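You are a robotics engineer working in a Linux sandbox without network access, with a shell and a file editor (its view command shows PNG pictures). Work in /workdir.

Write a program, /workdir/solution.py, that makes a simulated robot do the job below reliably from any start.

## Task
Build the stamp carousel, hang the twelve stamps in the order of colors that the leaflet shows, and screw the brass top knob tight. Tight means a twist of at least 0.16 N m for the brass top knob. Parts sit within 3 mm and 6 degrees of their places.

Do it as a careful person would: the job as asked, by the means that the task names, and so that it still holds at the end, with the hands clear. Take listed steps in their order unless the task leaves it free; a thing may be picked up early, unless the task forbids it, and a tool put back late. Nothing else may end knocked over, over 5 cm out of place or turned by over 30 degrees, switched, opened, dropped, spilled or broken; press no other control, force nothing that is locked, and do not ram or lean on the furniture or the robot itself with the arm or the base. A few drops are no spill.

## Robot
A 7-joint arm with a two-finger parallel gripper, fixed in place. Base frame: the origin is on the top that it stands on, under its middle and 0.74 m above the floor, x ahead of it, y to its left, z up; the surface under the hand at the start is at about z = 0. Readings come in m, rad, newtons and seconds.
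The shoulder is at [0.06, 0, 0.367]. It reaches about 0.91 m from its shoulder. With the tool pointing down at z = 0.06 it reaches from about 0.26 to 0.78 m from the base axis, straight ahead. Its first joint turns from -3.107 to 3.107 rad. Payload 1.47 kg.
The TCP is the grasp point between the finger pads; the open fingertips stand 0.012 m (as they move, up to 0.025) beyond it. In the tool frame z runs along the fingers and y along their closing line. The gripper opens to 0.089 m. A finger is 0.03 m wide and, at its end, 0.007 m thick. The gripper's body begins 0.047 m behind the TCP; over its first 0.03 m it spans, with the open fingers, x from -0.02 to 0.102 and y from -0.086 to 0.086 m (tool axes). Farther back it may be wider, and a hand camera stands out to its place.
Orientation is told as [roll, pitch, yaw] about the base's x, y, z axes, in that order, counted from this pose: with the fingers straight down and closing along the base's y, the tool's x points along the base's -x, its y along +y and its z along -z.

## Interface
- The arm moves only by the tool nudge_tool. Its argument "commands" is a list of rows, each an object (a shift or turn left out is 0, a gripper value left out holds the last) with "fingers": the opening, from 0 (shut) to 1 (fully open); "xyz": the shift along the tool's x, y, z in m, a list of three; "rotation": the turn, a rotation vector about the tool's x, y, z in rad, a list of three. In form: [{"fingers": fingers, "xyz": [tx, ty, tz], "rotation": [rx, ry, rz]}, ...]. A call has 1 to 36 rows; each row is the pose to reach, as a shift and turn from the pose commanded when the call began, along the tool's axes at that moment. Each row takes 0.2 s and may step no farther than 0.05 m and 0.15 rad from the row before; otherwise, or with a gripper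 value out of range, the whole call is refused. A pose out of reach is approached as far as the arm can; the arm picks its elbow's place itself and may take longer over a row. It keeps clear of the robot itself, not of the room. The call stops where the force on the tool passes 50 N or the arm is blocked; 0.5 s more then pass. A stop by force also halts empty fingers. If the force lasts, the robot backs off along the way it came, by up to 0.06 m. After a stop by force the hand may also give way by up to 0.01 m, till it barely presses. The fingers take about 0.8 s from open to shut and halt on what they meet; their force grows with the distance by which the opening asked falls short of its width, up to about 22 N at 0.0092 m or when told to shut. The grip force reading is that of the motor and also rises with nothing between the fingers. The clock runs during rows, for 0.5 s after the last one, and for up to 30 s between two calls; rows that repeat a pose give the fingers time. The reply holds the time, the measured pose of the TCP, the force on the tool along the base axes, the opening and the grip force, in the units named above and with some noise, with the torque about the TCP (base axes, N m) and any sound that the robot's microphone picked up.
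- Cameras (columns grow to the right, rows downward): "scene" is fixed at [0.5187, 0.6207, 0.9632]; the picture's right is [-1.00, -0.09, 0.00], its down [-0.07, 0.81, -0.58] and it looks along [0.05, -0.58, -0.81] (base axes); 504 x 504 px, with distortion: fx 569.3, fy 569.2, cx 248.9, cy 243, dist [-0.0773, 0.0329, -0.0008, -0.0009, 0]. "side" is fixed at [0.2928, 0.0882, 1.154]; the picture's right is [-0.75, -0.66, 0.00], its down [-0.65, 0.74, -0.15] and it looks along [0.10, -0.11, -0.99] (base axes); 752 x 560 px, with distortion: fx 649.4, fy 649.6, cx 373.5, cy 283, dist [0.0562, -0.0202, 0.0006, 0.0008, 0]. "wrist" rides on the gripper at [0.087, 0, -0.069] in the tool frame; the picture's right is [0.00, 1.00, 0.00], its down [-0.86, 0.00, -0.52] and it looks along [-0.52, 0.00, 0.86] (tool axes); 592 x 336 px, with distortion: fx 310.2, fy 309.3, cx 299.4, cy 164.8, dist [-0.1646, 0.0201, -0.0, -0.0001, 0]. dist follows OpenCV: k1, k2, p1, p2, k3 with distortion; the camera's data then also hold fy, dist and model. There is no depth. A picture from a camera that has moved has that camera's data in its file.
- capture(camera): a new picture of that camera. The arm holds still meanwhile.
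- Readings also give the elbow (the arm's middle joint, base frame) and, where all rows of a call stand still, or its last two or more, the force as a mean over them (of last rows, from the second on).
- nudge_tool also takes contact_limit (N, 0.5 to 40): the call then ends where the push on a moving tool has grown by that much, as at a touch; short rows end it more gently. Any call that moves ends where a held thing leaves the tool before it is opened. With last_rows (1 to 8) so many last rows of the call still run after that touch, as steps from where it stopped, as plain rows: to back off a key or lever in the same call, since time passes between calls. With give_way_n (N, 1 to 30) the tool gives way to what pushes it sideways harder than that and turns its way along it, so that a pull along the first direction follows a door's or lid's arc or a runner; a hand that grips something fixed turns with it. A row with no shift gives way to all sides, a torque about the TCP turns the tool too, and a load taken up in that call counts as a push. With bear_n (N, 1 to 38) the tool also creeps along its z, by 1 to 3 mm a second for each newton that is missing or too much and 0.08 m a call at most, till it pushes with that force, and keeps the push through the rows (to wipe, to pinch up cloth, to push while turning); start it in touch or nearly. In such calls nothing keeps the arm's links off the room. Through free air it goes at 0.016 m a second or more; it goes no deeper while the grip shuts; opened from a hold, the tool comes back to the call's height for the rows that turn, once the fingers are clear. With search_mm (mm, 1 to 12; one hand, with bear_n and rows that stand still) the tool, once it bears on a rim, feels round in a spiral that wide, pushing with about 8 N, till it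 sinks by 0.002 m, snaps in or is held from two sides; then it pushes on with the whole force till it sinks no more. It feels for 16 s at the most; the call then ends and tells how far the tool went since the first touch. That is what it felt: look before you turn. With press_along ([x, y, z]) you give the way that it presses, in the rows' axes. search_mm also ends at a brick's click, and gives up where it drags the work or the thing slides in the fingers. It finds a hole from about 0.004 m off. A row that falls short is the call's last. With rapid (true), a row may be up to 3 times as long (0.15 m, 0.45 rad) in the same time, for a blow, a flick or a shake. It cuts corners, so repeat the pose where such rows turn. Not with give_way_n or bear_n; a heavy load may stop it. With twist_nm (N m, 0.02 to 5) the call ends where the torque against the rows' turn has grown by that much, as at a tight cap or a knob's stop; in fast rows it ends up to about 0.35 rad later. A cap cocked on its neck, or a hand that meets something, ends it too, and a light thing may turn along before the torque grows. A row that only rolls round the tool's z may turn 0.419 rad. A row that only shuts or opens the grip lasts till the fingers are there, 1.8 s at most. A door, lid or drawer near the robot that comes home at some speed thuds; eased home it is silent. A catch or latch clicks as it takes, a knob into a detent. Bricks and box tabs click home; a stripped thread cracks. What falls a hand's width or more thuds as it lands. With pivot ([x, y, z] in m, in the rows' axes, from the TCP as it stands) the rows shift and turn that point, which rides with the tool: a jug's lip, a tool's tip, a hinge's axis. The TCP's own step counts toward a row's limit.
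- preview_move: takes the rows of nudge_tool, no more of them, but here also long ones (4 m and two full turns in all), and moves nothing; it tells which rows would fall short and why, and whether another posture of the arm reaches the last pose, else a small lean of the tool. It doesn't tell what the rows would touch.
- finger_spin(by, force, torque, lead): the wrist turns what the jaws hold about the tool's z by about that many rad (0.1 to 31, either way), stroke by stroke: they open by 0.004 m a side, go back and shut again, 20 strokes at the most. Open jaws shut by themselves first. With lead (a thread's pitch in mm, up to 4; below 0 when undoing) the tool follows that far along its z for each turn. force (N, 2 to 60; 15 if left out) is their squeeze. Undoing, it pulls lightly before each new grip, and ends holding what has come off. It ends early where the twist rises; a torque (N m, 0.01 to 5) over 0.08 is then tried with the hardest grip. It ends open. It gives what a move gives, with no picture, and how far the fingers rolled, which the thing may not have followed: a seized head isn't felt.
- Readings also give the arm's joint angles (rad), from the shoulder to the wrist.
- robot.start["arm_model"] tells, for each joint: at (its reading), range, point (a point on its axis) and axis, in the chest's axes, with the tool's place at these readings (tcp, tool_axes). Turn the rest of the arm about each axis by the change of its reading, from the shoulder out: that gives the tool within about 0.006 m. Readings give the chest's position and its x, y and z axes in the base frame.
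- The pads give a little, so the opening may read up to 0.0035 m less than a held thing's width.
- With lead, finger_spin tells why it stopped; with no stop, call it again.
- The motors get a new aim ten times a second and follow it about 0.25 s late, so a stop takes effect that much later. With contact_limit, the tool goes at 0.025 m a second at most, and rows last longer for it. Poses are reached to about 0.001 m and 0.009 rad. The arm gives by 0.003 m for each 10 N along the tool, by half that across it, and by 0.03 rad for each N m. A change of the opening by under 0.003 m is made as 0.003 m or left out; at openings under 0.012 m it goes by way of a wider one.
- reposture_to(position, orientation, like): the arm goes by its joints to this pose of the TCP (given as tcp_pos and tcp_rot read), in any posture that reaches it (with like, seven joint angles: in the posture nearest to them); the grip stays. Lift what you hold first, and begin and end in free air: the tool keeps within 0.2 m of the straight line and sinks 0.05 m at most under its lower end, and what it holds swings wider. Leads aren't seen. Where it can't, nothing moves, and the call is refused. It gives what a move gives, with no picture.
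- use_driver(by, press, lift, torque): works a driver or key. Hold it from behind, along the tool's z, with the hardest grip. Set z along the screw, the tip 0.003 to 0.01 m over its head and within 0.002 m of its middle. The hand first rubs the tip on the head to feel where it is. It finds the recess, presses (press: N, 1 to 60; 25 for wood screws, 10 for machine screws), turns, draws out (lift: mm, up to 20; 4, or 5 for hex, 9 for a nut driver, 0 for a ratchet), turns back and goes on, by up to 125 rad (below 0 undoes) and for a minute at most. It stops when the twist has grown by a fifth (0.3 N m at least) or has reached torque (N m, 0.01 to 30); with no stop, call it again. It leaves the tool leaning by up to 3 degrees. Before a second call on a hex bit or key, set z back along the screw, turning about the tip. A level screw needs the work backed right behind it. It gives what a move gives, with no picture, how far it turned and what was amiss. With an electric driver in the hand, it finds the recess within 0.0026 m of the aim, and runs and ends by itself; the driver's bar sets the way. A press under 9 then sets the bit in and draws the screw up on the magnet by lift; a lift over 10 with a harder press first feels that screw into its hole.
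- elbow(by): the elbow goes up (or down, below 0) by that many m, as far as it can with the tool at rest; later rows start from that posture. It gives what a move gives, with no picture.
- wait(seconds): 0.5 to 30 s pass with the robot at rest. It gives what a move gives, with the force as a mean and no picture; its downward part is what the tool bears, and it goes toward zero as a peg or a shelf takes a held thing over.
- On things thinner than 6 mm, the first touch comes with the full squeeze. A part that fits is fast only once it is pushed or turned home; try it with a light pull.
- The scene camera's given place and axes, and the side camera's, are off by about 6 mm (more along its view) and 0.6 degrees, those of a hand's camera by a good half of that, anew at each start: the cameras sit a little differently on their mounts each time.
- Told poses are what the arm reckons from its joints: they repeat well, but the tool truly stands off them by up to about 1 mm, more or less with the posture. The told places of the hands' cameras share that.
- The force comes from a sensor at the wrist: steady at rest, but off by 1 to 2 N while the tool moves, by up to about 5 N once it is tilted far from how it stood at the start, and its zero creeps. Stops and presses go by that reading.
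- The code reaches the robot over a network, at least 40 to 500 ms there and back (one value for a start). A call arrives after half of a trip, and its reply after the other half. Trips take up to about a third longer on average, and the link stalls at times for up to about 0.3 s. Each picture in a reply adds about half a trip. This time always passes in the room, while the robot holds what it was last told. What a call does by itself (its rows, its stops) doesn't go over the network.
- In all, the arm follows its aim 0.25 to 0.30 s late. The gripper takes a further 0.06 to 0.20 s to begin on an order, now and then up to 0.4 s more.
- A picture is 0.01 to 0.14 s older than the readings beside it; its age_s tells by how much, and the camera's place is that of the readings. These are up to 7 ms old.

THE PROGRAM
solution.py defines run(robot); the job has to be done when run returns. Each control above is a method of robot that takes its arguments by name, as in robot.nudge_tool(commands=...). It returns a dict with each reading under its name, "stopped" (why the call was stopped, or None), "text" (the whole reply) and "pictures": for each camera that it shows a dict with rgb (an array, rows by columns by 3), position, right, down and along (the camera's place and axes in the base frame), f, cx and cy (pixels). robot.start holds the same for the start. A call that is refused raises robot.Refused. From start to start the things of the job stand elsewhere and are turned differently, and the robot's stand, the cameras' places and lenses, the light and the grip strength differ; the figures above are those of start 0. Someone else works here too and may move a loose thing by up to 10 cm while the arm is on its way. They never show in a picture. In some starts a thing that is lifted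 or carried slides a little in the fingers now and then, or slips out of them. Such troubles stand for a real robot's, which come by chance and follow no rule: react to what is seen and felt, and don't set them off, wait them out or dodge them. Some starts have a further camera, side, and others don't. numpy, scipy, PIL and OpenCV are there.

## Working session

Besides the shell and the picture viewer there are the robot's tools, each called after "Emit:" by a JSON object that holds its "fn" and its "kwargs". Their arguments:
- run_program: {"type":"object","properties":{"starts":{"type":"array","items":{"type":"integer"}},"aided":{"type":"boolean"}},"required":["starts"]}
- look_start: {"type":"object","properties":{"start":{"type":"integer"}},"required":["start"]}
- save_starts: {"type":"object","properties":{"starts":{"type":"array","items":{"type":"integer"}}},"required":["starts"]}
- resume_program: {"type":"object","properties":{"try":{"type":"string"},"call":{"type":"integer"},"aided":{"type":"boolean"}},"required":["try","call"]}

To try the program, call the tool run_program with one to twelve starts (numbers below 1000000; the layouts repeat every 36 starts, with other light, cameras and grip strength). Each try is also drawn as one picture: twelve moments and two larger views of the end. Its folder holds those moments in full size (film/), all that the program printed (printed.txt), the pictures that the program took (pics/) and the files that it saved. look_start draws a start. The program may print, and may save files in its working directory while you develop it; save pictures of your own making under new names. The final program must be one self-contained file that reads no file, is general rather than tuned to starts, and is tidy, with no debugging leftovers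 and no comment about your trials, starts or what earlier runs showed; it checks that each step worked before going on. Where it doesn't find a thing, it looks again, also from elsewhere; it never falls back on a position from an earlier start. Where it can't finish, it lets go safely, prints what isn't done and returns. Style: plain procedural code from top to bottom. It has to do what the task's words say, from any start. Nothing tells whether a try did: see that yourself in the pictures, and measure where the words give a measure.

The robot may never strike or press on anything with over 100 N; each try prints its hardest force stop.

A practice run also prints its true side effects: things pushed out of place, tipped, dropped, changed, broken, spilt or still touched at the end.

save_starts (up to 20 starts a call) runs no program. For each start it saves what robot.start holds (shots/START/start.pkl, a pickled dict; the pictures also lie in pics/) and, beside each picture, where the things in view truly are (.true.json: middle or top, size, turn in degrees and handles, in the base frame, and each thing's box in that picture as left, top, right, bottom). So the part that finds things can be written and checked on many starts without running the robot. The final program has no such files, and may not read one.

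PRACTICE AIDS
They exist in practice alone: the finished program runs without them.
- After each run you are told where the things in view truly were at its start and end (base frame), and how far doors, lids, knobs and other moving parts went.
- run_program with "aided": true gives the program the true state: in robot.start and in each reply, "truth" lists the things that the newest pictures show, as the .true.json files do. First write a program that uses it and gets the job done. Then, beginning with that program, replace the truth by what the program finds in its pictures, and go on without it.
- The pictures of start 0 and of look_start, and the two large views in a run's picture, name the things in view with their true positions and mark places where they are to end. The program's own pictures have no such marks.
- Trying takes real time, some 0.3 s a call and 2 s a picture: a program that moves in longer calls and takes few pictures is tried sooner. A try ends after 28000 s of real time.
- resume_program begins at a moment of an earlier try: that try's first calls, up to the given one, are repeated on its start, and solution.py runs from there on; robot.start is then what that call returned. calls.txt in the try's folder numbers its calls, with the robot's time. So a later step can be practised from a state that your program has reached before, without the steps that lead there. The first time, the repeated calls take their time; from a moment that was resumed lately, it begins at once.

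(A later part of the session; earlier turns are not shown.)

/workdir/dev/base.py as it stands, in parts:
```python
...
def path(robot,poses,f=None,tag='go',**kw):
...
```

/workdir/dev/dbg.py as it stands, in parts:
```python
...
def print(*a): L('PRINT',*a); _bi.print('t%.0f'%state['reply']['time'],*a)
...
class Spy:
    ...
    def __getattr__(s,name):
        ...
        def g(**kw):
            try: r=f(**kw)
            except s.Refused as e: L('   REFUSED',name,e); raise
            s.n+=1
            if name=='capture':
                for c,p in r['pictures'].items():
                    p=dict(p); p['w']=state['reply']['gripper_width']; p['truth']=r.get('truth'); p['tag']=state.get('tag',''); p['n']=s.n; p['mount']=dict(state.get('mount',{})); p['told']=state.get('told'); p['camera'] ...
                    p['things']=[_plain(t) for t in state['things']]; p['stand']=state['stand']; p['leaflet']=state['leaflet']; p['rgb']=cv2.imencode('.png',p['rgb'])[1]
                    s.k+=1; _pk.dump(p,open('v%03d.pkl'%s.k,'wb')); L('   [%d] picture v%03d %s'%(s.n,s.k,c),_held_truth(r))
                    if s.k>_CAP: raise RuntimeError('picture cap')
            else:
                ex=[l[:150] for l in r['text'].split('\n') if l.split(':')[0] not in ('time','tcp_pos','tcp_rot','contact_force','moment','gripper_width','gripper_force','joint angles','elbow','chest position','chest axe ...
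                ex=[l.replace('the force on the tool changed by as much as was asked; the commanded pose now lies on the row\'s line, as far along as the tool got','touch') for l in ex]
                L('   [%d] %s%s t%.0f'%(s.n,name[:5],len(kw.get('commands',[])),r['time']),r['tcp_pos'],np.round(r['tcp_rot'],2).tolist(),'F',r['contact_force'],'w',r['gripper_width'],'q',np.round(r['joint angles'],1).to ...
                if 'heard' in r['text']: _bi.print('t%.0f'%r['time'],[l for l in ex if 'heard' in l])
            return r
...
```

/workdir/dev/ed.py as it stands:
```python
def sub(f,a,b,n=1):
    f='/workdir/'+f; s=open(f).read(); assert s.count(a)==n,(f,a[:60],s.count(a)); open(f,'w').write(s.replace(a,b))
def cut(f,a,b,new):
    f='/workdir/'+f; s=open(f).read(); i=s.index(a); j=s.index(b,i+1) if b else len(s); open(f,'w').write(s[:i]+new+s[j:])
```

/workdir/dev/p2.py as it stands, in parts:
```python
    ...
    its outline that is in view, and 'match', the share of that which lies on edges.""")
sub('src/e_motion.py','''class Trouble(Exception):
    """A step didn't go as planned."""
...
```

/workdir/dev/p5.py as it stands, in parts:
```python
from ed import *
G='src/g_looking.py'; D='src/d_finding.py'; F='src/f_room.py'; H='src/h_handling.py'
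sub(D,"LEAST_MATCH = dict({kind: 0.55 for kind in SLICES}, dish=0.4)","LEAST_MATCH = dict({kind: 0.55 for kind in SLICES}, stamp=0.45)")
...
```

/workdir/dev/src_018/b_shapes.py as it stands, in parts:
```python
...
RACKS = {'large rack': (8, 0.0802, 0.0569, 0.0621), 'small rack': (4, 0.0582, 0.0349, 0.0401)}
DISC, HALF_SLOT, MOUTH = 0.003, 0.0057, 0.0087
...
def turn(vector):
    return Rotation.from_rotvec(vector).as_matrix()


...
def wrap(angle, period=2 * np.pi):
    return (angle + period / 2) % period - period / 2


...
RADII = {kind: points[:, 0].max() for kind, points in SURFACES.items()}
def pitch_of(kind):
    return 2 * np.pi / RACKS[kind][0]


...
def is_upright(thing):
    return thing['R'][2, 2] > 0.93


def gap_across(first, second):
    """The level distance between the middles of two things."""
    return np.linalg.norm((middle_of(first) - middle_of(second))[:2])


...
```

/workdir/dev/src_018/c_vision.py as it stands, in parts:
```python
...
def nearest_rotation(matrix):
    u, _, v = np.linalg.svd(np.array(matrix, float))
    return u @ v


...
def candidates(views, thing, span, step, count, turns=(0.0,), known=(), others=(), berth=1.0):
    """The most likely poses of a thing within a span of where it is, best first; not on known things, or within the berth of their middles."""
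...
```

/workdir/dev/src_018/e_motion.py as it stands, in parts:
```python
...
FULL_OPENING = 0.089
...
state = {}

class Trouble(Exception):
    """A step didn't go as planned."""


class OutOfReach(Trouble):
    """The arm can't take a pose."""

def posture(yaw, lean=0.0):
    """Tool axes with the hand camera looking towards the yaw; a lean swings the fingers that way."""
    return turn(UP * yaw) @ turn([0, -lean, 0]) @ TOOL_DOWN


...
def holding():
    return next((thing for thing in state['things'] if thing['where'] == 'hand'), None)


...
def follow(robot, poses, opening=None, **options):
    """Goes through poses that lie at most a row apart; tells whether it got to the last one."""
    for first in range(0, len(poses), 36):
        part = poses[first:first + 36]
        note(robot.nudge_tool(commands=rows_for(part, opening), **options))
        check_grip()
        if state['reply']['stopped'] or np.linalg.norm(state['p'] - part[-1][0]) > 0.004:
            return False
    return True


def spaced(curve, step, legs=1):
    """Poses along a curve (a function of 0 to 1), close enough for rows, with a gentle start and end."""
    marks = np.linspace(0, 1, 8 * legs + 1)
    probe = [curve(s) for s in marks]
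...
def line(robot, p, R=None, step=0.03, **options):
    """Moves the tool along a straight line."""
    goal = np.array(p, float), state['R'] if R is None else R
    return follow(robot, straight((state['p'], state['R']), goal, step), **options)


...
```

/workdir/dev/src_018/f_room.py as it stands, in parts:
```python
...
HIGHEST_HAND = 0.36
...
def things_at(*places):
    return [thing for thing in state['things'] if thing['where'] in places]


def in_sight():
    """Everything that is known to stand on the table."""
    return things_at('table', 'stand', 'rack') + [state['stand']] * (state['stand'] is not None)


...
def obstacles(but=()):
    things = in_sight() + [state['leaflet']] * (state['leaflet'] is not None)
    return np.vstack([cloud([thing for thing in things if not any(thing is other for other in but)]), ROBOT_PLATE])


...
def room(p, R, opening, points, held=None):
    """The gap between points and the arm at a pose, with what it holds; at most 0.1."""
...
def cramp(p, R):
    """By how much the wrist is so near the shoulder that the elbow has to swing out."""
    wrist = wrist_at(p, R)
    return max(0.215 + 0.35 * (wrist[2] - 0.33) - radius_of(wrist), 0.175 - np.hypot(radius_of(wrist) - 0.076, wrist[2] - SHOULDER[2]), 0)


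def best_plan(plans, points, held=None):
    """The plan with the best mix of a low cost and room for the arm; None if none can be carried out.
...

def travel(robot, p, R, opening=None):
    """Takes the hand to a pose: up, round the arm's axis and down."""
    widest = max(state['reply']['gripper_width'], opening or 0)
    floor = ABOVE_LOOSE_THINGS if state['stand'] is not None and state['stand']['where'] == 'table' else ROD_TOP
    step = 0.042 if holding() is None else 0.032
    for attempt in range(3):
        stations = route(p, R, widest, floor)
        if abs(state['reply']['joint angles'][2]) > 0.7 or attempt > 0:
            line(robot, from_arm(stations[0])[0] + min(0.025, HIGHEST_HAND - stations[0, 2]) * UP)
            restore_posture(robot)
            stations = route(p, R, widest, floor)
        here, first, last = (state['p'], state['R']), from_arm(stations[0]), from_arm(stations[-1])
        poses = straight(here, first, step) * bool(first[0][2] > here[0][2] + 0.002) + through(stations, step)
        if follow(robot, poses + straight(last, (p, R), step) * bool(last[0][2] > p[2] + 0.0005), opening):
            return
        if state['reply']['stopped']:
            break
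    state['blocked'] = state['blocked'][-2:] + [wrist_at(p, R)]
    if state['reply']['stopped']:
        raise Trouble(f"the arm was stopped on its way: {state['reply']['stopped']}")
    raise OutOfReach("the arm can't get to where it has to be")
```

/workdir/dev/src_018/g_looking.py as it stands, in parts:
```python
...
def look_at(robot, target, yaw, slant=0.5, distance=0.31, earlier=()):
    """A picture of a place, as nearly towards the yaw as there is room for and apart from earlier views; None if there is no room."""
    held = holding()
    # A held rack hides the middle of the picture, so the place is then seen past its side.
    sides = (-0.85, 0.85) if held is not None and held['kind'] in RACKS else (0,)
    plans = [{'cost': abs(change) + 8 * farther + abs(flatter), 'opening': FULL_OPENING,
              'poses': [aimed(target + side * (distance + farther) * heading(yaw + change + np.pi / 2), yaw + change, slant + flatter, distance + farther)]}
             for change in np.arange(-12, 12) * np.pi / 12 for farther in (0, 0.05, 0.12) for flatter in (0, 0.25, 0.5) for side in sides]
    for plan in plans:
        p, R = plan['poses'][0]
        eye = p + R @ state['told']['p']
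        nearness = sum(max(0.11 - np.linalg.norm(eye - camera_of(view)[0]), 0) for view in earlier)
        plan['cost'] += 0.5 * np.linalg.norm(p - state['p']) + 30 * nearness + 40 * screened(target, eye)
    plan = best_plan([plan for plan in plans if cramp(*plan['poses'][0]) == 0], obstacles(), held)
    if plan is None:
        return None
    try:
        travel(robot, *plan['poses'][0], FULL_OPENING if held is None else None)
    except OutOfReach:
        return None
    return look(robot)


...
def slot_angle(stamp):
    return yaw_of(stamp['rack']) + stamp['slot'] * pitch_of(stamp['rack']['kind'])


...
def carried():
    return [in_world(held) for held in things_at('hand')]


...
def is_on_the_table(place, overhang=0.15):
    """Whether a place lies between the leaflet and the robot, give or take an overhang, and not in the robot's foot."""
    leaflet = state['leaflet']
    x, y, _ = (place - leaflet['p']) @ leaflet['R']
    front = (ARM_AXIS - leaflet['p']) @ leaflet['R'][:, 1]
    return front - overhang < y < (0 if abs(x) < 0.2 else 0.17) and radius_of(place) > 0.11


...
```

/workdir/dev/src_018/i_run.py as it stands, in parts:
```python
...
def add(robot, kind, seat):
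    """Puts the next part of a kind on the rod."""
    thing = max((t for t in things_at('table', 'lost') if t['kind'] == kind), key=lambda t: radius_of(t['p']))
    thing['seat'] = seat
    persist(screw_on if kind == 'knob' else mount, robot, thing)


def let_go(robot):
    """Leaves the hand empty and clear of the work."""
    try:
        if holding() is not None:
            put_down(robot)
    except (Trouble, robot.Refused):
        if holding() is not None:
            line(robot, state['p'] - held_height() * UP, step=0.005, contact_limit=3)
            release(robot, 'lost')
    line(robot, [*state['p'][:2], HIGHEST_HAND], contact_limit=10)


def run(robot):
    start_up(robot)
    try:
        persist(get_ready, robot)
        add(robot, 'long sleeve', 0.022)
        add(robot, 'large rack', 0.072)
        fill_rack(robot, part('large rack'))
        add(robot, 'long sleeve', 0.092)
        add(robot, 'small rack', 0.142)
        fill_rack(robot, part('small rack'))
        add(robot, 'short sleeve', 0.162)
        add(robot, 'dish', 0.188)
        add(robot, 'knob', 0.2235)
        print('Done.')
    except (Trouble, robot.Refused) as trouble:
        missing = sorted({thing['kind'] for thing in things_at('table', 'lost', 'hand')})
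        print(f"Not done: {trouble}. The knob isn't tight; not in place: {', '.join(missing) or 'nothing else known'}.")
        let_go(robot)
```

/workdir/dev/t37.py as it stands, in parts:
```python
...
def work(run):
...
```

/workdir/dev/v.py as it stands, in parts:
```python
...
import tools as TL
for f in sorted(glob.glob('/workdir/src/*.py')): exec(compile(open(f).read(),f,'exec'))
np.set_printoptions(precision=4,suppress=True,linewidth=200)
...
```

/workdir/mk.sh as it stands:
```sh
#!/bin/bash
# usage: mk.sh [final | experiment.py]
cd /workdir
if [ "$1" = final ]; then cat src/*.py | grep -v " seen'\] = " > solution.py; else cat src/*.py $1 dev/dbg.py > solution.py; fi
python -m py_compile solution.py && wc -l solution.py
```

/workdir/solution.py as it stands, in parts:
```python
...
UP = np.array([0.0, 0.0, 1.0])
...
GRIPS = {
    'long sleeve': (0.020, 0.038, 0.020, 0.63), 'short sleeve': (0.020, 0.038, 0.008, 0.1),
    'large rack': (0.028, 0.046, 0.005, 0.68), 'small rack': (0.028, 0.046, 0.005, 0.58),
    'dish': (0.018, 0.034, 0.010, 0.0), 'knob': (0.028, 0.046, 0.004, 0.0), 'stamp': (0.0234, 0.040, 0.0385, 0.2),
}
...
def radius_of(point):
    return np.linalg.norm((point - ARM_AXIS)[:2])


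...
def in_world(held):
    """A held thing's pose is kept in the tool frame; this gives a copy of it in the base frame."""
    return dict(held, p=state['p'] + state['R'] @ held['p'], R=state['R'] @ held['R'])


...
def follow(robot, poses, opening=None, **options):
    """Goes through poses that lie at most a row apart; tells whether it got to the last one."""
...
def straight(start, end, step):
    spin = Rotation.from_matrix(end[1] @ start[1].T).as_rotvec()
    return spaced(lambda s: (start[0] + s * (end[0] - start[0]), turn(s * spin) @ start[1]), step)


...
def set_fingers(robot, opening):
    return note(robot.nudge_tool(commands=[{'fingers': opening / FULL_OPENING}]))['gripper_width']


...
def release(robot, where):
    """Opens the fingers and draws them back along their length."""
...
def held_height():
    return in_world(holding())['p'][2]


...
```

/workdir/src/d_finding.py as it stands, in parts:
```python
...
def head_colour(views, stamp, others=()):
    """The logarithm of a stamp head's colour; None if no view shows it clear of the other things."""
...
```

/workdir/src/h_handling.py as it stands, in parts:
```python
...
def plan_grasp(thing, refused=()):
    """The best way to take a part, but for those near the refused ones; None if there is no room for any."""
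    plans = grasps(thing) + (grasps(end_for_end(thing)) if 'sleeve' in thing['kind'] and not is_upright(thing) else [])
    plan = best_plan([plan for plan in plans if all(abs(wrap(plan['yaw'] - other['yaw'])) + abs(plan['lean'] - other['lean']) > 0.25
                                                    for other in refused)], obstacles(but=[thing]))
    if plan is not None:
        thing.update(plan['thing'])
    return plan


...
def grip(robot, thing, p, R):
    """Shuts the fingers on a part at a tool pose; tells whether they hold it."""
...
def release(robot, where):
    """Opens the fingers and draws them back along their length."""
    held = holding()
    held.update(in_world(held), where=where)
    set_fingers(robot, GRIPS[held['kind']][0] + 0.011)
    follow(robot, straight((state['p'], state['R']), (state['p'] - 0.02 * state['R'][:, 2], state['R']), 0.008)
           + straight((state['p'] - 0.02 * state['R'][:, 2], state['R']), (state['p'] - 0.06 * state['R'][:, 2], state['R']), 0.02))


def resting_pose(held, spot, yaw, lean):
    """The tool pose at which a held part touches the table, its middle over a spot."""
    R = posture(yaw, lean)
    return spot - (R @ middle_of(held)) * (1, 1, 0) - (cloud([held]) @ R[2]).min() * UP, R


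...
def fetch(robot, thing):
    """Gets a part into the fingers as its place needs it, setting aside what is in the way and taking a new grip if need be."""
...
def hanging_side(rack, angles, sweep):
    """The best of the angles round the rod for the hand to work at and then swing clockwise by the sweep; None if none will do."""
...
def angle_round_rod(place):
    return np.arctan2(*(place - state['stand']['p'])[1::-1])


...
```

```bash
cd /workdir && cp -r src dev/src_019 && cd dev && python - <<'E'
from ed import *
import glob,re
cut('src/e_motion.py','class Trouble','def posture(','')
sub('src/f_room.py','''def travel(robot, p, R, opening=None):
    """Takes the hand to a pose: up, round the arm's axis and down."""''','''def try_travel(robot, p, R, opening=None):
    """Takes the hand to a pose: up, round the arm's axis and down; tells whether the arm could reach it."""''')
sub('src/f_room.py',"""bool(last[0][2] > p[2] + 0.0005), opening):
            return
""","""bool(last[0][2] > p[2] + 0.0005), opening):
            return True
""")
sub('src/f_room.py','''    raise OutOfReach("the arm can't get to where it has to be")
''','''    return False


def travel(robot, p, R, opening=None):
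    if not try_travel(robot, p, R, opening):
        raise Trouble("the arm can't get to where it has to be")
''')
sub('src/g_looking.py','''    if plan is None:
        return None
    try:
        travel(robot, *plan['poses'][0], FULL_OPENING if held is None else None)
    except OutOfReach:
        return None
''','''    if plan is None or not try_travel(robot, *plan['poses'][0], FULL_OPENING if held is None else None):
        return None
''')
cut('src/i_run.py','def let_go(','def run(','''def let_down_here(robot):
    line(robot, state['p'] - held_height() * UP, step=0.005, contact_limit=3)
    release(robot, 'lost')


def let_go(robot):
    """Leaves the hand empty and clear of the work."""
    for way in (put_down, let_down_here):
        try:
            if holding() is not None:
                way(robot)
        except Exception as trouble:
            print(f'While letting go: {trouble}.')
    line(robot, [*state['p'][:2], HIGHEST_HAND], contact_limit=10)


''')
sub('src/i_run.py',"""        print('Done.')
    except (Trouble, robot.Refused) as trouble:""","""        print('Done.')
    except Exception as trouble:""")
for f in glob.glob('/workdir/src/*.py'):
    s=open(f).read(); open(f,'w').write(s.replace('Trouble','RuntimeError'))
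sub('dev/dbg.py',"raise RuntimeError('picture cap')","raise MemoryError('picture cap')")
E
cd .. && ./mk.sh final && python dev/names.py; python -m black --version; python -m yapf --version; python -m autopep8 --version; python -m pyflakes --version; awk 'length>120' solution.py | wc -l; awk 'length>130' solution.py | wc -l; grep -n "" src/*.py | awk -F: '{l=$0; sub(/^[^:]*:[^:]*:/,"",l); if (length(l)>130 && l !~ / seen.\] = /) print}' | cut -c1-260
```

```text
1810 solution.py
undefined set()
unused {'run'}
73
34
src/b_shapes.py:52:    wall = [(x, y, 0) for x, y in ((radius - 0.005, -HALF_SLOT), (bottom, -HALF_SLOT), (bottom, HALF_SLOT), (radius - 0.005, HALF_SLOT))]
src/c_vision.py:175:    return dict(thing, riders=[dict(rider, p=(rider['p'] - thing['p']) @ thing['R'], R=thing['R'].T @ rider['R']) for rider in riders])
src/c_vision.py:180:    group = [thing] + [dict(rider, p=thing['p'] + thing['R'] @ rider['p'], R=thing['R'] @ rider['R']) for rider in thing.get('riders', ())]
src/c_vision.py:307:    """The most likely poses of a thing within a span of where it is, best first; not on known things, or within the berth of their middles."""
src/c_vision.py:315:        taken = sum(np.linalg.norm((places - middle_of(other))[:, :2], axis=1) < min(RADII[other['kind']], berth) for other in known)
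src/c_vision.py:349:    trials = [dict(thing)] + candidates(views, thing, span, 0.001 if span < 0.013 and len(turns) == 1 else 0.002, 1, turns, others=others)
src/d_finding.py:5:ON_ITS_SIDE = {'stamp': (1.67, 0.0156), 'long sleeve': (np.pi / 2, 0.01), 'short sleeve': (np.pi / 2, 0.01), 'knob': (np.pi / 2, 0.014)}
src/d_finding.py:73:             and not any(runs_into(thing, other) for other in known) and (thing['p'][2] + SURFACES[kind] @ thing['R'][2]).min() > -0.004]
src/f_room.py:61:    slope = np.arctan2(reach[2], np.hypot(reach[0], reach[1])) + np.arccos((0.298 ** 2 + length ** 2 - 0.351 ** 2) / (0.596 * length))
src/f_room.py:74:        gaps += [np.sqrt((np.maximum(np.maximum(low - local, local - high), 0) ** 2).sum(1).min()) for low, high in hand_blocks(opening)]
src/f_room.py:105:    return max(0.215 + 0.35 * (wrist[2] - 0.33) - radius_of(wrist), 0.175 - np.hypot(radius_of(wrist) - 0.076, wrist[2] - SHOULDER[2]), 0)
src/f_room.py:115:            gap = min(min(room(*pose, plan['opening'], points, held), room_to_walls(*pose, plan['opening'])) for pose in plan['poses'])
src/g_looking.py:7:    crossings = [(thing, target + (eye - target) * (thing['p'][2] - target[2]) / (eye[2] - target[2])) for thing in things_at('stand')]
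src/g_looking.py:8:    return sum(max(RADII[thing['kind']] + 0.05 - np.linalg.norm(crossing - thing['p']), 0) for thing, crossing in crossings if target[2] < 0.06)
src/g_looking.py:12:    """A picture of a place, as nearly towards the yaw as there is room for and apart from earlier views; None if there is no room."""
src/g_looking.py:17:              'poses': [aimed(target + side * (distance + farther) * heading(yaw + change + np.pi / 2), yaw + change, slant + flatter, distance + farther)]}
src/g_looking.py:18:             for change in np.arange(-12, 12) * np.pi / 12 for farther in (0, 0.05, 0.12) for flatter in (0, 0.25, 0.5) for side in sides]
src/g_looking.py:69:    turns = np.arange(-np.pi, np.pi, np.pi / 24) if things_at('rack') else np.arange(-3, 3) * np.pi / 24 if things_at('stand') else (0.0,)
src/g_looking.py:230:        guesses = [guess for view in look_twice(robot, place, distance=0.34) for guess in spot_strays(view, thing['kind'], place, in_sight())]
src/g_looking.py:232:            if not is_on_the_table(guess['p']) or sum(gap_across(guess, other) < 0.02 for other in tried) >= 1 + (guess['match'] > 0.55):
src/g_looking.py:237:            state['stray %d seen' % len(tried)] = (guess, guess['match']) + (() if found is None else (found, found['match'], found['R'][:, 2]))
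src/h_handling.py:79:    plan = best_plan([plan for plan in plans if all(abs(wrap(plan['yaw'] - other['yaw'])) + abs(plan['lean'] - other['lean']) > 0.25
src/h_handling.py:90:    colour = head_colour([view], found, [other for other in in_sight() if other is not thing]) if thing['kind'] == 'stamp' else None
src/h_handling.py:150:           + straight((state['p'] - 0.02 * state['R'][:, 2], state['R']), (state['p'] - 0.06 * state['R'][:, 2], state['R']), 0.02))
src/h_handling.py:169:            if is_on_the_table(spot, 0) and all(np.linalg.norm(spot - home['p']) > RADII[home['kind']] + size + 0.05 for home in state['homes']):
src/h_handling.py:189:                plans.append({'cost': 0.1 / min(gap, 0.07) + 4 * abs(radius_of(spot) - 0.42) + 0.3 * abs(roll - 1.6) + 8 * (lean != upright),
src/h_handling.py:270:        note(robot.nudge_tool(commands=[{}] * (1 if search else 25), bear_n=6, press_along=[float(v) for v in -state['R'][2]], **search))
src/h_handling.py:338:    """The best of the angles round the rod for the hand to work at and then swing clockwise by the sweep; None if none will do."""
src/h_handling.py:342:              'poses': [hanging_pose(held, rack, angle, 0.037)] + [hanging_pose(held, rack, angle - swing) for swing in np.linspace(0, sweep, 3)]}
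src/h_handling.py:391:    heads = [settle([view], make_thing('head', place + out * outward), [t for t in others if t is not rack], 0.005) for out in (0, 0.011)]
src/h_handling.py:433:               + spaced(lambda s: hanging_pose(stamp, rack, start + s * (wrap(end - start) + play), 0, 0.008), 0.005), contact_limit=8)
src/h_handling.py:434:        line(robot, *hanging_pose(stamp, rack, angle_round_rod(in_world(stamp)['p']) - play, 0, -0.003), step=0.003, contact_limit=2.5)
src/h_handling.py:437:        rack['R'] = turn(UP * (angle_round_rod((stamp if holding() is None else in_world(stamp))['p']) - stamp['slot'] * pitch_of(rack['kind'])))
src/h_handling.py:522:    trials = [make_thing('knob', state['stand']['p'] * (1, 1, 0) + height * UP) for height in np.linspace(TIGHT_KNOB, knob['seat'], 4)]
python3.13: No module named black
python3.13: No module named yapf
python3.13: No module named autopep8
python3.13: No module named pyflakes
```

```bash
cd /workdir && sed -i "s/state\['stray %d seen' % len(tried)\] = /state[str(len(tried)) + ' stray seen'] = /" src/g_looking.py && cat > dev/wrap.py <<'E'
import glob,ast,io,tokenize,re
LIMIT=120
def wrap_file(path):
    src=open(path).read(); tree=ast.dump(ast.parse(src)); manual=[]; skip=set()
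    while True:
        lines=src.split('\n'); toks=list(tokenize.generate_tokens(io.StringIO(src).readline))
        n=next((i+1 for i,l in enumerate(lines) if len(l)>LIMIT and l not in skip and " seen'] = " not in l),None)
        if n is None: break
        stack=[]; opts=[]; prev=None; fs=0
        for t in toks:
            if t.start[0]>n: break
            if t.type==tokenize.FSTRING_START: fs+=1
            if t.start[0]==n and stack and not fs and prev is not None and prev.end[0]==n:
                col=stack[-1]; kind=None
                if t.string=='for': kind=0
                elif t.string in('if','and','or','else'): kind=1
                elif prev.string==',': kind=2
                elif t.string in '+-' and t.string and lines[n-1][t.end[1]]==' ': kind=3
                rest=len(lines[n-1])-t.start[1]
                if kind is not None and t.start[1]-1<=LIMIT and col+rest<=LIMIT and t.start[1]>col+8:
                    opts.append((len(stack)*10+kind+abs(t.start[1]-85)/40,t.start[1],col))
            if t.type==tokenize.FSTRING_END: fs-=1
            if t.type==tokenize.OP and not fs:
                if t.string in '([{': stack.append(t.end[1])
                elif t.string in ')]}' and stack: stack.pop()
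            prev=t
        if not opts: skip.add(lines[n-1]); manual.append(lines[n-1]); continue
        _,at,col=min(opts); l=lines[n-1]
        lines[n-1:n]=[l[:at].rstrip(),' '*col+l[at:]]; src='\n'.join(lines)
    assert ast.dump(ast.parse(src))==tree
    open(path,'w').write(src)
    for l in manual: print('MANUAL',path[-12:],l)
for f in sorted(glob.glob('/workdir/src/*.py')): wrap_file(f)
E
cp -r src dev/src_prewrap && python dev/wrap.py; diff -r dev/src_prewrap src | grep '^>' | cut -c3-
```

```text
MANUAL /c_vision.py     """The edge direction at each pixel as a doubled angle, as long as the edge is clear; 100 is a whole, counted from 128."""
MANUAL /c_vision.py     """The most likely poses of a thing within a span of where it is, best first; not on known things, or within the berth of their middles."""
MANUAL rc/f_room.py     """The gap between the hand and the table, or the walls that may stand right behind the leaflet and at its far end."""
MANUAL g_looking.py     """A picture of a place, as nearly towards the yaw as there is room for and apart from earlier views; None if there is no room."""
MANUAL g_looking.py     turns = np.arange(-np.pi, np.pi, np.pi / 24) if things_at('rack') else np.arange(-3, 3) * np.pi / 24 if things_at('stand') else (0.0,)
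MANUAL g_looking.py     """Takes the stand's place from two near pictures of its rod, and gives them; finds the stand first if it has gone."""
MANUAL g_looking.py     """The part that a stray is: the wanted one or, by its colour, another stamp that has gone; None if it is like none."""
MANUAL _handling.py         if other is not thing and gap_across(other, grip_place) < 0.1 + RADII[other['kind']] and plan_grasp(other) is not None:
MANUAL _handling.py     """Gets a part into the fingers as its place needs it, setting aside what is in the way and taking a new grip if need be."""
MANUAL _handling.py     """The best of the angles round the rod for the hand to work at and then swing clockwise by the sweep; None if none will do."""
MANUAL _handling.py     """Notes how a view shows a rack to be turned, by its slots and its stamps' colours; tells whether it shows it on the rod."""
MANUAL _handling.py     """Looks whether a stamp hangs in its slot, and hangs straight, clear of the studs at the mouth; notes where it is."""
    wall = [(x, y, 0) for x,
            y in ((radius - 0.005, -HALF_SLOT), (bottom, -HALF_SLOT), (bottom, HALF_SLOT), (radius - 0.005, HALF_SLOT))]
                points += [r * heading(a) + z * UP
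                           for a in np.linspace(0, 2 * np.pi, int(r / 0.0014) + 4, endpoint=False)]
    return any((np.hypot(own[:, 0], own[:, 1]) < np.interp(own[:, 2] + 0.002, profile[:, 1], profile[:, 0], 0, 0)
                - 0.002).any()
    return np.array(picture['position'],
                    float), nearest_rotation([picture['right'], picture['down'], picture['along']]).T
                         box_corners((-0.015, 0.015), side * np.array([inner, inner + 0.014]),
                                     [tip - 0.010, tip - 0.045])])
        knuckle = box_corners((-0.015, 0.016), side * np.array([inner + 0.002, inner + 0.028]),
                              [tip - 0.037, tip - 0.06])
    return dict(thing, riders=[dict(rider, p=(rider['p'] - thing['p']) @ thing['R'], R=thing['R'].T @ rider['R'])
                               for rider in riders])
    group = [thing] + [dict(rider, p=thing['p'] + thing['R'] @ rider['p'], R=thing['R'] @ rider['R'])
                       for rider in thing.get('riders', ())]
    across = (sample(view['tone'], lines + tangents[:, None])
              - sample(view['tone'], lines - tangents[:, None]))[:, 1:-1] / 2
            slope = pair['view']['focal'] * np.c_[normals,
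                                                  -(normals * local[:, :2]).sum(1) / local[:, 2]] / local[:, 2:]
        taken = sum(np.linalg.norm((places - middle_of(other))[:, :2], axis=1) < min(RADII[other['kind']], berth)
                    for other in known)
    trials = [dict(thing)] + candidates(views, thing, span, 0.001 if span < 0.013
                                        and len(turns) == 1 else 0.002, 1, turns, others=others)
ON_ITS_SIDE = {'stamp': (1.67, 0.0156), 'long sleeve': (np.pi / 2, 0.01),
               'short sleeve': (np.pi / 2, 0.01), 'knob': (np.pi / 2, 0.014)}
        if all(gap_across(thing, other) > 0.8 * (RADII[kind] + RADII[other['kind']])
               for other in accepted + list(known)):
        ways += [{'kind': kind, 'p': place + rise * UP, 'R': turn([0, tilt, 0])}
                 for tilt, rise in rises.items() if rise < 0.036]
    return sorted((thing for thing in found if thing['match'] > 0.44 and thing['shown'] > 0.4),
                  key=lambda t: -t['match'])
             and not any(runs_into(thing, other) for other in known)
             and (thing['p'][2] + SURFACES[kind] @ thing['R'][2]).min() > -0.004]
            contrasts += list(np.clip(np.percentile(tones[:, ~middle], 25, axis=1) - tones[:, middle].mean(1),
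                                      -0.05, 0.1))
    middles = np.array([80 + PLAN_RADIUS * radius * np.array([np.sin(angle), np.cos(angle)])
                        for angle, radius in spots])
    return spaced(lambda s: from_arm([np.interp(s, marks, column) for column in np.transpose(stations)]),
                  step, len(stations) - 1)
    slope = np.arctan2(reach[2], np.hypot(reach[0], reach[1])) + np.arccos((0.298 ** 2 + length ** 2
                                                                            - 0.351 ** 2) / (0.596 * length))
        gaps += [np.sqrt((np.maximum(np.maximum(low - local, local - high), 0) ** 2).sum(1).min())
                 for low, high in hand_blocks(opening)]
    return (np.hypot(along, np.linalg.norm(wrist - along * R[:, 2]) - 0.076) < 0.638
            and np.hypot(wrist[0], wrist[1]) > 0.215
    return max(0.215 + 0.35 * (wrist[2] - 0.33) - radius_of(wrist),
               0.175 - np.hypot(radius_of(wrist) - 0.076, wrist[2] - SHOULDER[2]), 0)
            gap = min(min(room(*pose, plan['opening'], points, held), room_to_walls(*pose, plan['opening']))
                      for pose in plan['poses'])
            total = plan['cost'] + 0.03 / np.clip(gap, 0.001, 0.03) - 1 + 50 * max(cramp(*pose)
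                                                                                   for pose in plan['poses'])
    crossings = [(thing, target + (eye - target) * (thing['p'][2] - target[2]) / (eye[2] - target[2]))
                 for thing in things_at('stand')]
    return sum(max(RADII[thing['kind']] + 0.05 - np.linalg.norm(crossing - thing['p']), 0)
               for thing, crossing in crossings if target[2] < 0.06)
              'poses': [aimed(target + side * (distance + farther) * heading(yaw + change + np.pi / 2),
                              yaw + change, slant + flatter, distance + farther)]}
             for change in np.arange(-12, 12) * np.pi / 12 for farther in (0, 0.05, 0.12)
             for flatter in (0, 0.25, 0.5) for side in sides]
            travel(robot, place + HIGHEST_HAND * UP, posture(azimuth(place) + roll, 0.17 + 0.05 * attempt),
                   FULL_OPENING)
    groups = [[thing['p'] for thing in state['things'] if (thing['kind'] == 'stamp') == stamps]
              for stamps in (False, True)]
        view = look_at(robot, on_sheet(leaflet, *np.array(PLAN_PLACE)),
                       yaw_of(leaflet) + np.pi / 2 + aside, 0.62, distance)
                    stamps[k].update(rack=rack, slot=place % 8,
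                                     name=f"stamp for slot {place % 8 + 1} of the {rack['name']}")
    return next(thing for thing in state['things'] if thing['kind'] == kind
                and (kind in RACKS or thing['where'] != 'stand'))
        guesses = [guess for view in look_twice(robot, place, distance=0.34)
                   for guess in spot_strays(view, thing['kind'], place, in_sight())]
            if not is_on_the_table(guess['p']) or sum(gap_across(guess, other) < 0.02
                                                      for other in tried) >= 1 + (guess['match'] > 0.55):
                unfit = (2 * abs(lean_of(held) - best_lean) + 6 * (not suits(held, 0.08))
                         + 6 * (abs(lean_of(held)) > 0.95)
            plans.append({'cost': unfit + 0.3 * abs(wrap(yaw - azimuth(p) + 1.6)),
                          'yaw': yaw, 'lean': lean, 'opening': opening,
    plan = best_plan([plan for plan in plans
                      if all(abs(wrap(plan['yaw'] - other['yaw'])) + abs(plan['lean'] - other['lean']) > 0.25
    colour = head_colour([view], found,
                         [other for other in in_sight() if other is not thing]) if thing['kind'] == 'stamp' else None
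    if np.linalg.norm(state['p'] - p) < (0.004 if is_upright(thing)
                                         else 0.008) and abs(set_fingers(robot, 0) - width) < 0.004:
            thing.update(R=found['R'], p=thing['p'] if is_upright(thing)
                         and gap_across(found, thing) < 0.004 else found['p'])
    if min(room(p + rise * UP, R, state['reply']['gripper_width'], ROBOT_PLATE, holding())
           for rise in (0.02, 0.04, 0.07)) < 0.01:
        line(robot, state['p'] + 0.02 * UP + 0.025 * heading(np.arctan2(-R[1, 2], -R[0, 2])),
             step=0.008, contact_limit=12)
           + straight((state['p'] - 0.02 * state['R'][:, 2], state['R']),
                      (state['p'] - 0.06 * state['R'][:, 2], state['R']), 0.02))
            spots += [home['p'] + spare * heading(azimuth(home['p']) + np.pi + aside)
                      for aside in (-1.6, -0.5, 0.5, 1.6)]
            if is_on_the_table(spot, 0) and all(np.linalg.norm(spot - home['p']) > RADII[home['kind']] + size + 0.05
                                                for home in state['homes']):
    leans = [upright] + [upright - np.sign(upright) * ON_ITS_SIDE[kind][0]
                         for kind in ON_ITS_SIDE if kind == held['kind']]
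                plans.append({'cost': 0.1 / min(gap, 0.07) + 4 * abs(radius_of(spot) - 0.42)
                              + 0.3 * abs(roll - 1.6) + 8 * (lean != upright),
        note(robot.nudge_tool(commands=[{}] * (1 if search else 25), bear_n=6,
                              press_along=[float(v) for v in -state['R'][2]], **search))
    if not (rests and is_by_the_rod(in_world(thing), 0.009)
            and held_height() < min(thing['seat'] + 0.015, ROD_TOP - 0.0015)):
              'poses': [hanging_pose(held, rack, angle, 0.037)]
              + [hanging_pose(held, rack, angle - swing) for swing in np.linspace(0, sweep, 3)]}
    others = [thing for thing in in_sight() if thing is not rack
              and not any(thing is stamp for stamp in hung)] + carried()
    heads = [settle([view], make_thing('head', place + out * outward), [t for t in others if t is not rack], 0.005)
             for out in (0, 0.011)]
               + spaced(lambda s: hanging_pose(stamp, rack, start + s * (wrap(end - start) + play), 0, 0.008), 0.005),
               contact_limit=8)
        line(robot, *hanging_pose(stamp, rack, angle_round_rod(in_world(stamp)['p']) - play, 0, -0.003),
             step=0.003, contact_limit=2.5)
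        rack['R'] = turn(UP * (angle_round_rod((stamp if holding() is None else in_world(stamp))['p'])
                               - stamp['slot'] * pitch_of(rack['kind'])))
        if abs(wrap(slot_angle(stamp) - side)) < 1.3 and hanging_side(stamp['rack'],
                                                                      [slot_angle(stamp)], 0) is not None:
    trials = [make_thing('knob', state['stand']['p'] * (1, 1, 0) + height * UP)
              for height in np.linspace(TIGHT_KNOB, knob['seat'], 4)]
```

```bash
cd /workdir/dev && python - <<'E'
from ed import *
B,C,D,F,G,H='src/b_shapes.py','src/c_vision.py','src/d_finding.py','src/f_room.py','src/g_looking.py','src/h_handling.py'
sub(B,"""    wall = [(x, y, 0) for x,
            y in ((radius - 0.005, -HALF_SLOT), (bottom, -HALF_SLOT), (bottom, HALF_SLOT), (radius - 0.005, HALF_SLOT))]
""","""    throat = radius - 0.005
    wall = [(throat, -HALF_SLOT, 0), (bottom, -HALF_SLOT, 0), (bottom, HALF_SLOT, 0), (throat, HALF_SLOT, 0)]
""")
sub(B,"""    return any((np.hypot(own[:, 0], own[:, 1]) < np.interp(own[:, 2] + 0.002, profile[:, 1], profile[:, 0], 0, 0)
                - 0.002).any()
""","""    radii, heights = np.hypot(own[:, 0], own[:, 1]), own[:, 2]
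    return any((radii < np.interp(heights + 0.002, profile[:, 1], profile[:, 0], 0, 0) - 0.002).any()
""")
sub(C,"""    return np.array(picture['position'],
                    float), nearest_rotation([picture['right'], picture['down'], picture['along']]).T
""","""    axes = nearest_rotation([picture['right'], picture['down'], picture['along']]).T
    return np.array(picture['position'], float), axes
""")
sub(C,"""            slope = pair['view']['focal'] * np.c_[normals,
                                                  -(normals * local[:, :2]).sum(1) / local[:, 2]] / local[:, 2:]
""","""            in_depth = -(normals * local[:, :2]).sum(1) / local[:, 2]
            slope = pair['view']['focal'] * np.c_[normals, in_depth] / local[:, 2:]
""")
sub(C,"""    trials = [dict(thing)] + candidates(views, thing, span, 0.001 if span < 0.013
                                        and len(turns) == 1 else 0.002, 1, turns, others=others)
""","""    step = 0.001 if span < 0.013 and len(turns) == 1 else 0.002
    trials = [dict(thing)] + candidates(views, thing, span, step, 1, turns, others=others)
""")
sub(C,'''"""The edge direction at each pixel as a doubled angle, as long as the edge is clear; 100 is a whole, counted from 128."""''',
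 '''"""The edge direction at each pixel as a doubled angle, longer for clearer edges; stored as 128 + 100 times it."""''')
sub(C,'''"""The most likely poses of a thing within a span of where it is, best first; not on known things, or within the berth of their middles."""''',
 '''"""The most likely poses of a thing within a span of where it is, best first.

    Places on known things are left out, but only those within the berth of their middles."""''')
sub(F,"""    slope = np.arctan2(reach[2], np.hypot(reach[0], reach[1])) + np.arccos((0.298 ** 2 + length ** 2
                                                                            - 0.351 ** 2) / (0.596 * length))
""","""    bend = np.arccos((0.298 ** 2 + length ** 2 - 0.351 ** 2) / (0.596 * length))
    slope = np.arctan2(reach[2], np.hypot(reach[0], reach[1])) + bend
""")
sub(F,"""            total = plan['cost'] + 0.03 / np.clip(gap, 0.001, 0.03) - 1 + 50 * max(cramp(*pose)
                                                                                   for pose in plan['poses'])
""","""            cramped = max(cramp(*pose) for pose in plan['poses'])
            total = plan['cost'] + 0.03 / np.clip(gap, 0.001, 0.03) - 1 + 50 * cramped
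""")
sub(F,'''"""The gap between the hand and the table, or the walls that may stand right behind the leaflet and at its far end."""''',
 '''"""The gap between the hand and the table, or the walls that may stand behind the leaflet and at its far end."""''')
sub(G,'''"""A picture of a place, as nearly towards the yaw as there is room for and apart from earlier views; None if there is no room."""''',
 '''"""A picture of a place, about towards the yaw and apart from earlier views; None if there is no room for one."""''')
sub(G,"""    turns = np.arange(-np.pi, np.pi, np.pi / 24) if things_at('rack') else np.arange(-3, 3) * np.pi / 24 if things_at('stand') else (0.0,)
""","""    turns = np.arange(-3, 3) * np.pi / 24 if things_at('stand') else (0.0,)
    if things_at('rack'):
        turns = np.arange(-np.pi, np.pi, np.pi / 24)
""")
sub(G,'''"""Takes the stand's place from two near pictures of its rod, and gives them; finds the stand first if it has gone."""''',
 '''"""Takes the stand's place from two near pictures of its rod, and gives them; seeks the stand if it has gone."""''')
sub(G,'''"""The part that a stray is: the wanted one or, by its colour, another stamp that has gone; None if it is like none."""''',
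 '''"""The part that a stray is: the wanted one or, by its colour, another stamp that has gone; else None."""''')
sub(G,"""    return next(thing for thing in state['things'] if thing['kind'] == kind
                and (kind in RACKS or thing['where'] != 'stand'))
""","""    return next(thing for thing in state['things'] if thing['kind'] == kind)
""")
sub(G,"""            if not is_on_the_table(guess['p']) or sum(gap_across(guess, other) < 0.02
                                                      for other in tried) >= 1 + (guess['match'] > 0.55):
""","""            times_tried = sum(gap_across(guess, other) < 0.02 for other in tried)
            if not is_on_the_table(guess['p']) or times_tried >= 1 + (guess['match'] > 0.55):
""")
sub(H,"""        if other is not thing and gap_across(other, grip_place) < 0.1 + RADII[other['kind']] and plan_grasp(other) is not None:
""","""        near = gap_across(other, grip_place) < 0.1 + RADII[other['kind']]
        if other is not thing and near and plan_grasp(other) is not None:
""")
sub(H,'''"""Gets a part into the fingers as its place needs it, setting aside what is in the way and taking a new grip if need be."""''',
 '''"""Gets a part into the fingers as its place needs it; sets aside what is in the way, or takes a new grip."""''')
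sub(H,'''"""The best of the angles round the rod for the hand to work at and then swing clockwise by the sweep; None if none will do."""''',
 '''"""The best of the angles round the rod to work at and then swing clockwise by the sweep; None if none will do."""''')
sub(H,'''"""Notes how a view shows a rack to be turned, by its slots and its stamps' colours; tells whether it shows it on the rod."""''',
 '''"""Notes how a rack is turned, by its slots and its stamps' colours; tells whether the view shows it on the rod."""''')
sub(H,'''"""Looks whether a stamp hangs in its slot, and hangs straight, clear of the studs at the mouth; notes where it is."""''',
 '''"""Looks whether a stamp hangs straight in its slot, clear of the studs at the mouth; notes where it is."""''')
cut(H,"    plan = best_plan([plan for plan in plans\n","    if plan is not None:\n        thing.update(plan['thing'])","""    for other in refused:
        plans = [plan for plan in plans
                 if abs(wrap(plan['yaw'] - other['yaw'])) + abs(plan['lean'] - other['lean']) > 0.25]
    plan = best_plan(plans, obstacles(but=[thing]))
""")
sub(H,"""    colour = head_colour([view], found,
                         [other for other in in_sight() if other is not thing]) if thing['kind'] == 'stamp' else None
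""","""    others = [other for other in in_sight() if other is not thing]
    colour = head_colour([view], found, others) if thing['kind'] == 'stamp' else None
""")
sub(H,"""    if np.linalg.norm(state['p'] - p) < (0.004 if is_upright(thing)
                                         else 0.008) and abs(set_fingers(robot, 0) - width) < 0.004:
""","""    arrived = np.linalg.norm(state['p'] - p) < (0.004 if is_upright(thing) else 0.008)
    if arrived and abs(set_fingers(robot, 0) - width) < 0.004:
""")
sub(H,"""            thing.update(R=found['R'], p=thing['p'] if is_upright(thing)
                         and gap_across(found, thing) < 0.004 else found['p'])
""","""            unmoved = is_upright(thing) and gap_across(found, thing) < 0.004
            thing.update(R=found['R'], p=thing['p'] if unmoved else found['p'])
""")
cut(H,"    follow(robot, straight((state['p'], state['R']), (state['p'] - 0.02 * state['R'][:, 2]","\n\ndef resting_pose","""    start, loose, clear = [(state['p'] - back * state['R'][:, 2], state['R']) for back in (0, 0.02, 0.06)]
    follow(robot, straight(start, loose, 0.008) + straight(loose, clear, 0.02))
""")
sub(H,"""                plans.append({'cost': 0.1 / min(gap, 0.07) + 4 * abs(radius_of(spot) - 0.42)
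                              + 0.3 * abs(roll - 1.6) + 8 * (lean != upright),
                              'opening': GRIPS[held['kind']][1], 'poses': poses})
""","""                cost = 0.1 / min(gap, 0.07) + 4 * abs(radius_of(spot) - 0.42) + 0.3 * abs(roll - 1.6)
                plans.append({'cost': cost + 8 * (lean != upright), 'opening': GRIPS[held['kind']][1], 'poses': poses})
""")
sub(H,"""    others = [thing for thing in in_sight() if thing is not rack
              and not any(thing is stamp for stamp in hung)] + carried()
""","""    others = [thing for thing in in_sight() if not any(thing is own for own in hung + [rack])] + carried()
""")
sub(H,"""        rack['R'] = turn(UP * (angle_round_rod((stamp if holding() is None else in_world(stamp))['p'])
                               - stamp['slot'] * pitch_of(rack['kind'])))
""","""        place = (stamp if holding() is None else in_world(stamp))['p']
        rack['R'] = turn(UP * (angle_round_rod(place) - stamp['slot'] * pitch_of(rack['kind'])))
""")
sub(H,"""        if abs(wrap(slot_angle(stamp) - side)) < 1.3 and hanging_side(stamp['rack'],
                                                                      [slot_angle(stamp)], 0) is not None:
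""","""        angle = slot_angle(stamp)
        if abs(wrap(angle - side)) < 1.3 and hanging_side(stamp['rack'], [angle], 0) is not None:
""")
E
cd .. && grep -n "part(" src/*.py | cut -c1-140; ./mk.sh final; python dev/names.py; awk 'length>120' solution.py; grep -n "seen'\|print(\|open(" solution.py; sed -n '/^def plan_grasp/,/^def is_itself/p;/^def release/,/^def resting_pose/p' solution.py
```

```text
src/g_looking.py:205:                    rack = part('large rack' if place < 8 else 'small rack')
src/g_looking.py:212:def part(kind):
src/h_handling.py:395:                see_turn(view, part('large rack'))
src/h_handling.py:477:    return wrap(yaw_of(rack) - yaw_of(part('large rack')))
src/h_handling.py:519:    last = np.argmin(np.abs(wrap(yaw_of(part('large rack')) + np.arange(count) * pitch - side + pitch / 2)))
src/i_run.py:53:        fill_rack(robot, part('large rack'))
src/i_run.py:56:        fill_rack(robot, part('small rack'))
1871 solution.py
undefined set()
unused {'run'}
339:            'offsets': offsets, 'seen': pixels + offsets[:, None] * normals}
350:            offsets = ((pair['seen'] - project(pair['view'], thing['p'] + arms)) * normals).sum(1)
1820:            print(f'Trying again: {trouble}.')
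1850:            print(f'While letting go: {trouble}.')
1867:        print('Done.')
1870:        print(f"Not done: {trouble}. The knob isn't tight; not in place: {', '.join(missing) or 'nothing else known'}.")
def plan_grasp(thing, refused=()):
    """The best way to take a part, but for those near the refused ones; None if there is no room for any."""
    plans = grasps(thing) + (grasps(end_for_end(thing)) if 'sleeve' in thing['kind'] and not is_upright(thing) else [])
    for other in refused:
        plans = [plan for plan in plans
                 if abs(wrap(plan['yaw'] - other['yaw'])) + abs(plan['lean'] - other['lean']) > 0.25]
    plan = best_plan(plans, obstacles(but=[thing]))
    if plan is not None:
        thing.update(plan['thing'])
    return plan


def is_itself(view, found, thing):
def release(robot, where):
    """Opens the fingers and draws them back along their length."""
    held = holding()
    held.update(in_world(held), where=where)
    set_fingers(robot, GRIPS[held['kind']][0] + 0.011)
    start, loose, clear = [(state['p'] - back * state['R'][:, 2], state['R']) for back in (0, 0.02, 0.06)]
    follow(robot, straight(start, loose, 0.008) + straight(loose, clear, 0.02))


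def resting_pose(held, spot, yaw, lean):
```

```bash
cd /workdir && cat > dev/e21.py <<'E'

# ---- experiment: fail while holding, to check that the hand lets go safely
_thread0,_put0=thread,put_down
def thread(robot,thing):
    fetch(robot,thing)
    raise ValueError('forced error')
def put_down(robot):
    if state['stand']['p'][1]<-0.2: raise RuntimeError('forced: no room')
    return _put0(robot)
E
./mk.sh dev/e21.py
```

```text
1950 solution.py
```

Emit:
{"fn": "run_program", "kwargs": {"starts": [0,1], "aided": true}}

```text
start 0: the program ran to its end; ended at 123 s after 35 calls; force stops 0; side effects: none; picture: runs/020_start0/film.png
truly, at the start (base frame, m): carousel stand middle [0.441, -0.002, 0.115], turned -99.0 degrees; long sleeve middle [0.229, -0.086, 0.029], turned -136.0 degrees; large stamp rack middle [0.756, 0.172, 0.014], turned -149.0 degrees; red stamp middle [0.22, -0.268, 0.032], turned -136.0 degrees; orange stamp middle [0.308, -0.269, 0.032], turned -136.0 degrees; yellow stamp middle [0.266, -0.137, 0.032], turned -136.0 degrees; green stamp middle [0.354, -0.138, 0.032], turned -136.0 degrees; teal stamp middle [0.177, -0.223, 0.032], turned -136.0 degrees; blue stamp middle [0.397, -0.182, 0.032], turned -136.0 degrees; purple stamp middle [0.265, -0.224, 0.032], turned -136.0 degrees; pink stamp middle [0.264, -0.312, 0.032], turned -136.0 degrees; long sleeve middle [0.172, -0.142, 0.029], turned -136.0 degrees; small stamp rack middle [0.571, 0.204, 0.014], turned -149.0 degrees; black stamp middle [0.352, -0.226, 0.032], turned -136.0 degrees; white stamp middle [0.221, -0.18, 0.032], turned -136.0 degrees; brown stamp middle [0.309, -0.181, 0.032], turned -136.0 degrees
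truly, at the end (base frame, m): carousel stand middle [0.441, -0.002, 0.115], turned -99.0 degrees; long sleeve middle [0.393, 0.207, 0.025], turned -91.0 degrees; large stamp rack middle [0.756, 0.172, 0.014], turned -149.0 degrees; red stamp middle [0.22, -0.268, 0.032], turned -136.0 degrees; orange stamp middle [0.308, -0.269, 0.032], turned -136.0 degrees; yellow stamp middle [0.266, -0.137, 0.032], turned -136.0 degrees; green stamp middle [0.354, -0.138, 0.032], turned -136.0 degrees; teal stamp middle [0.177, -0.223, 0.032], turned -136.0 degrees; blue stamp middle [0.397, -0.182, 0.032], turned -136.0 degrees; purple stamp middle [0.265, -0.224, 0.032], turned -136.0 degrees; pink stamp middle [0.264, -0.312, 0.032], turned -136.0 degrees; long sleeve middle [0.172, -0.142, 0.029], turned -136.0 degrees; small stamp rack middle [0.571, 0.204, 0.014], turned -149.0 degrees; black stamp middle [0.352, -0.226, 0.032], turned -136.0 degrees; white stamp middle [0.221, -0.18, 0.032], turned -136.0 degrees; brown stamp middle [0.309, -0.181, 0.032], turned -136.0 degrees
t101 Not done: forced error. The knob isn't tight; not in place: dish, knob, large rack, long sleeve, short sleeve, small rack, stamp.

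start 1: the program ran to its end; ended at 124 s after 33 calls; force stops 0; side effects: none; picture: runs/020_start1/film.png
truly, at the start (base frame, m): carousel stand middle [0.446, -0.353, 0.115], turned -177.0 degrees; long sleeve middle [0.2, -0.234, 0.029], turned -180.0 degrees; large stamp rack middle [0.769, -0.363, 0.014], turned 175.0 degrees; red stamp middle [0.068, -0.359, 0.032], turned -180.0 degrees; orange stamp middle [0.13, -0.421, 0.032], turned -180.0 degrees; yellow stamp middle [0.191, -0.296, 0.032], turned -180.0 degrees; green stamp middle [0.254, -0.358, 0.032], turned -180.0 degrees; teal stamp middle [0.067, -0.297, 0.032], turned -180.0 degrees; blue stamp middle [0.254, -0.42, 0.032], turned -180.0 degrees; purple stamp middle [0.13, -0.359, 0.032], turned -180.0 degrees; pink stamp middle [0.068, -0.421, 0.032], turned -180.0 degrees; long sleeve middle [0.12, -0.235, 0.029], turned -180.0 degrees; small stamp rack middle [0.639, -0.228, 0.014], turned 175.0 degrees; black stamp middle [0.192, -0.42, 0.032], turned -180.0 degrees; white stamp middle [0.129, -0.297, 0.032], turned -180.0 degrees; brown stamp middle [0.192, -0.358, 0.032], turned -180.0 degrees
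truly, at the end (base frame, m): carousel stand middle [0.446, -0.353, 0.115], turned -177.0 degrees; long sleeve middle [0.199, -0.234, 0.029], turned -178.0 degrees; large stamp rack middle [0.769, -0.363, 0.014], turned 175.0 degrees; red stamp middle [0.068, -0.359, 0.032], turned -179.0 degrees; orange stamp middle [0.13, -0.421, 0.032], turned -179.0 degrees; yellow stamp middle [0.191, -0.296, 0.032], turned -179.0 degrees; green stamp middle [0.254, -0.357, 0.032], turned -179.0 degrees; teal stamp middle [0.067, -0.297, 0.032], turned -179.0 degrees; blue stamp middle [0.254, -0.419, 0.032], turned -179.0 degrees; purple stamp middle [0.13, -0.359, 0.032], turned -179.0 degrees; pink stamp middle [0.068, -0.421, 0.032], turned -179.0 degrees; long sleeve middle [0.12, -0.235, 0.029], turned -179.0 degrees; small stamp rack middle [0.639, -0.228, 0.014], turned 175.0 degrees; black stamp middle [0.192, -0.42, 0.032], turned -179.0 degrees; white stamp middle [0.129, -0.297, 0.032], turned -179.0 degrees; brown stamp middle [0.192, -0.358, 0.032], turned -179.0 degrees
t106 Not done: forced error. The knob isn't tight; not in place: dish, knob, large rack, long sleeve, short sleeve, small rack, stamp.
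t106 While letting go: forced: no room.
```

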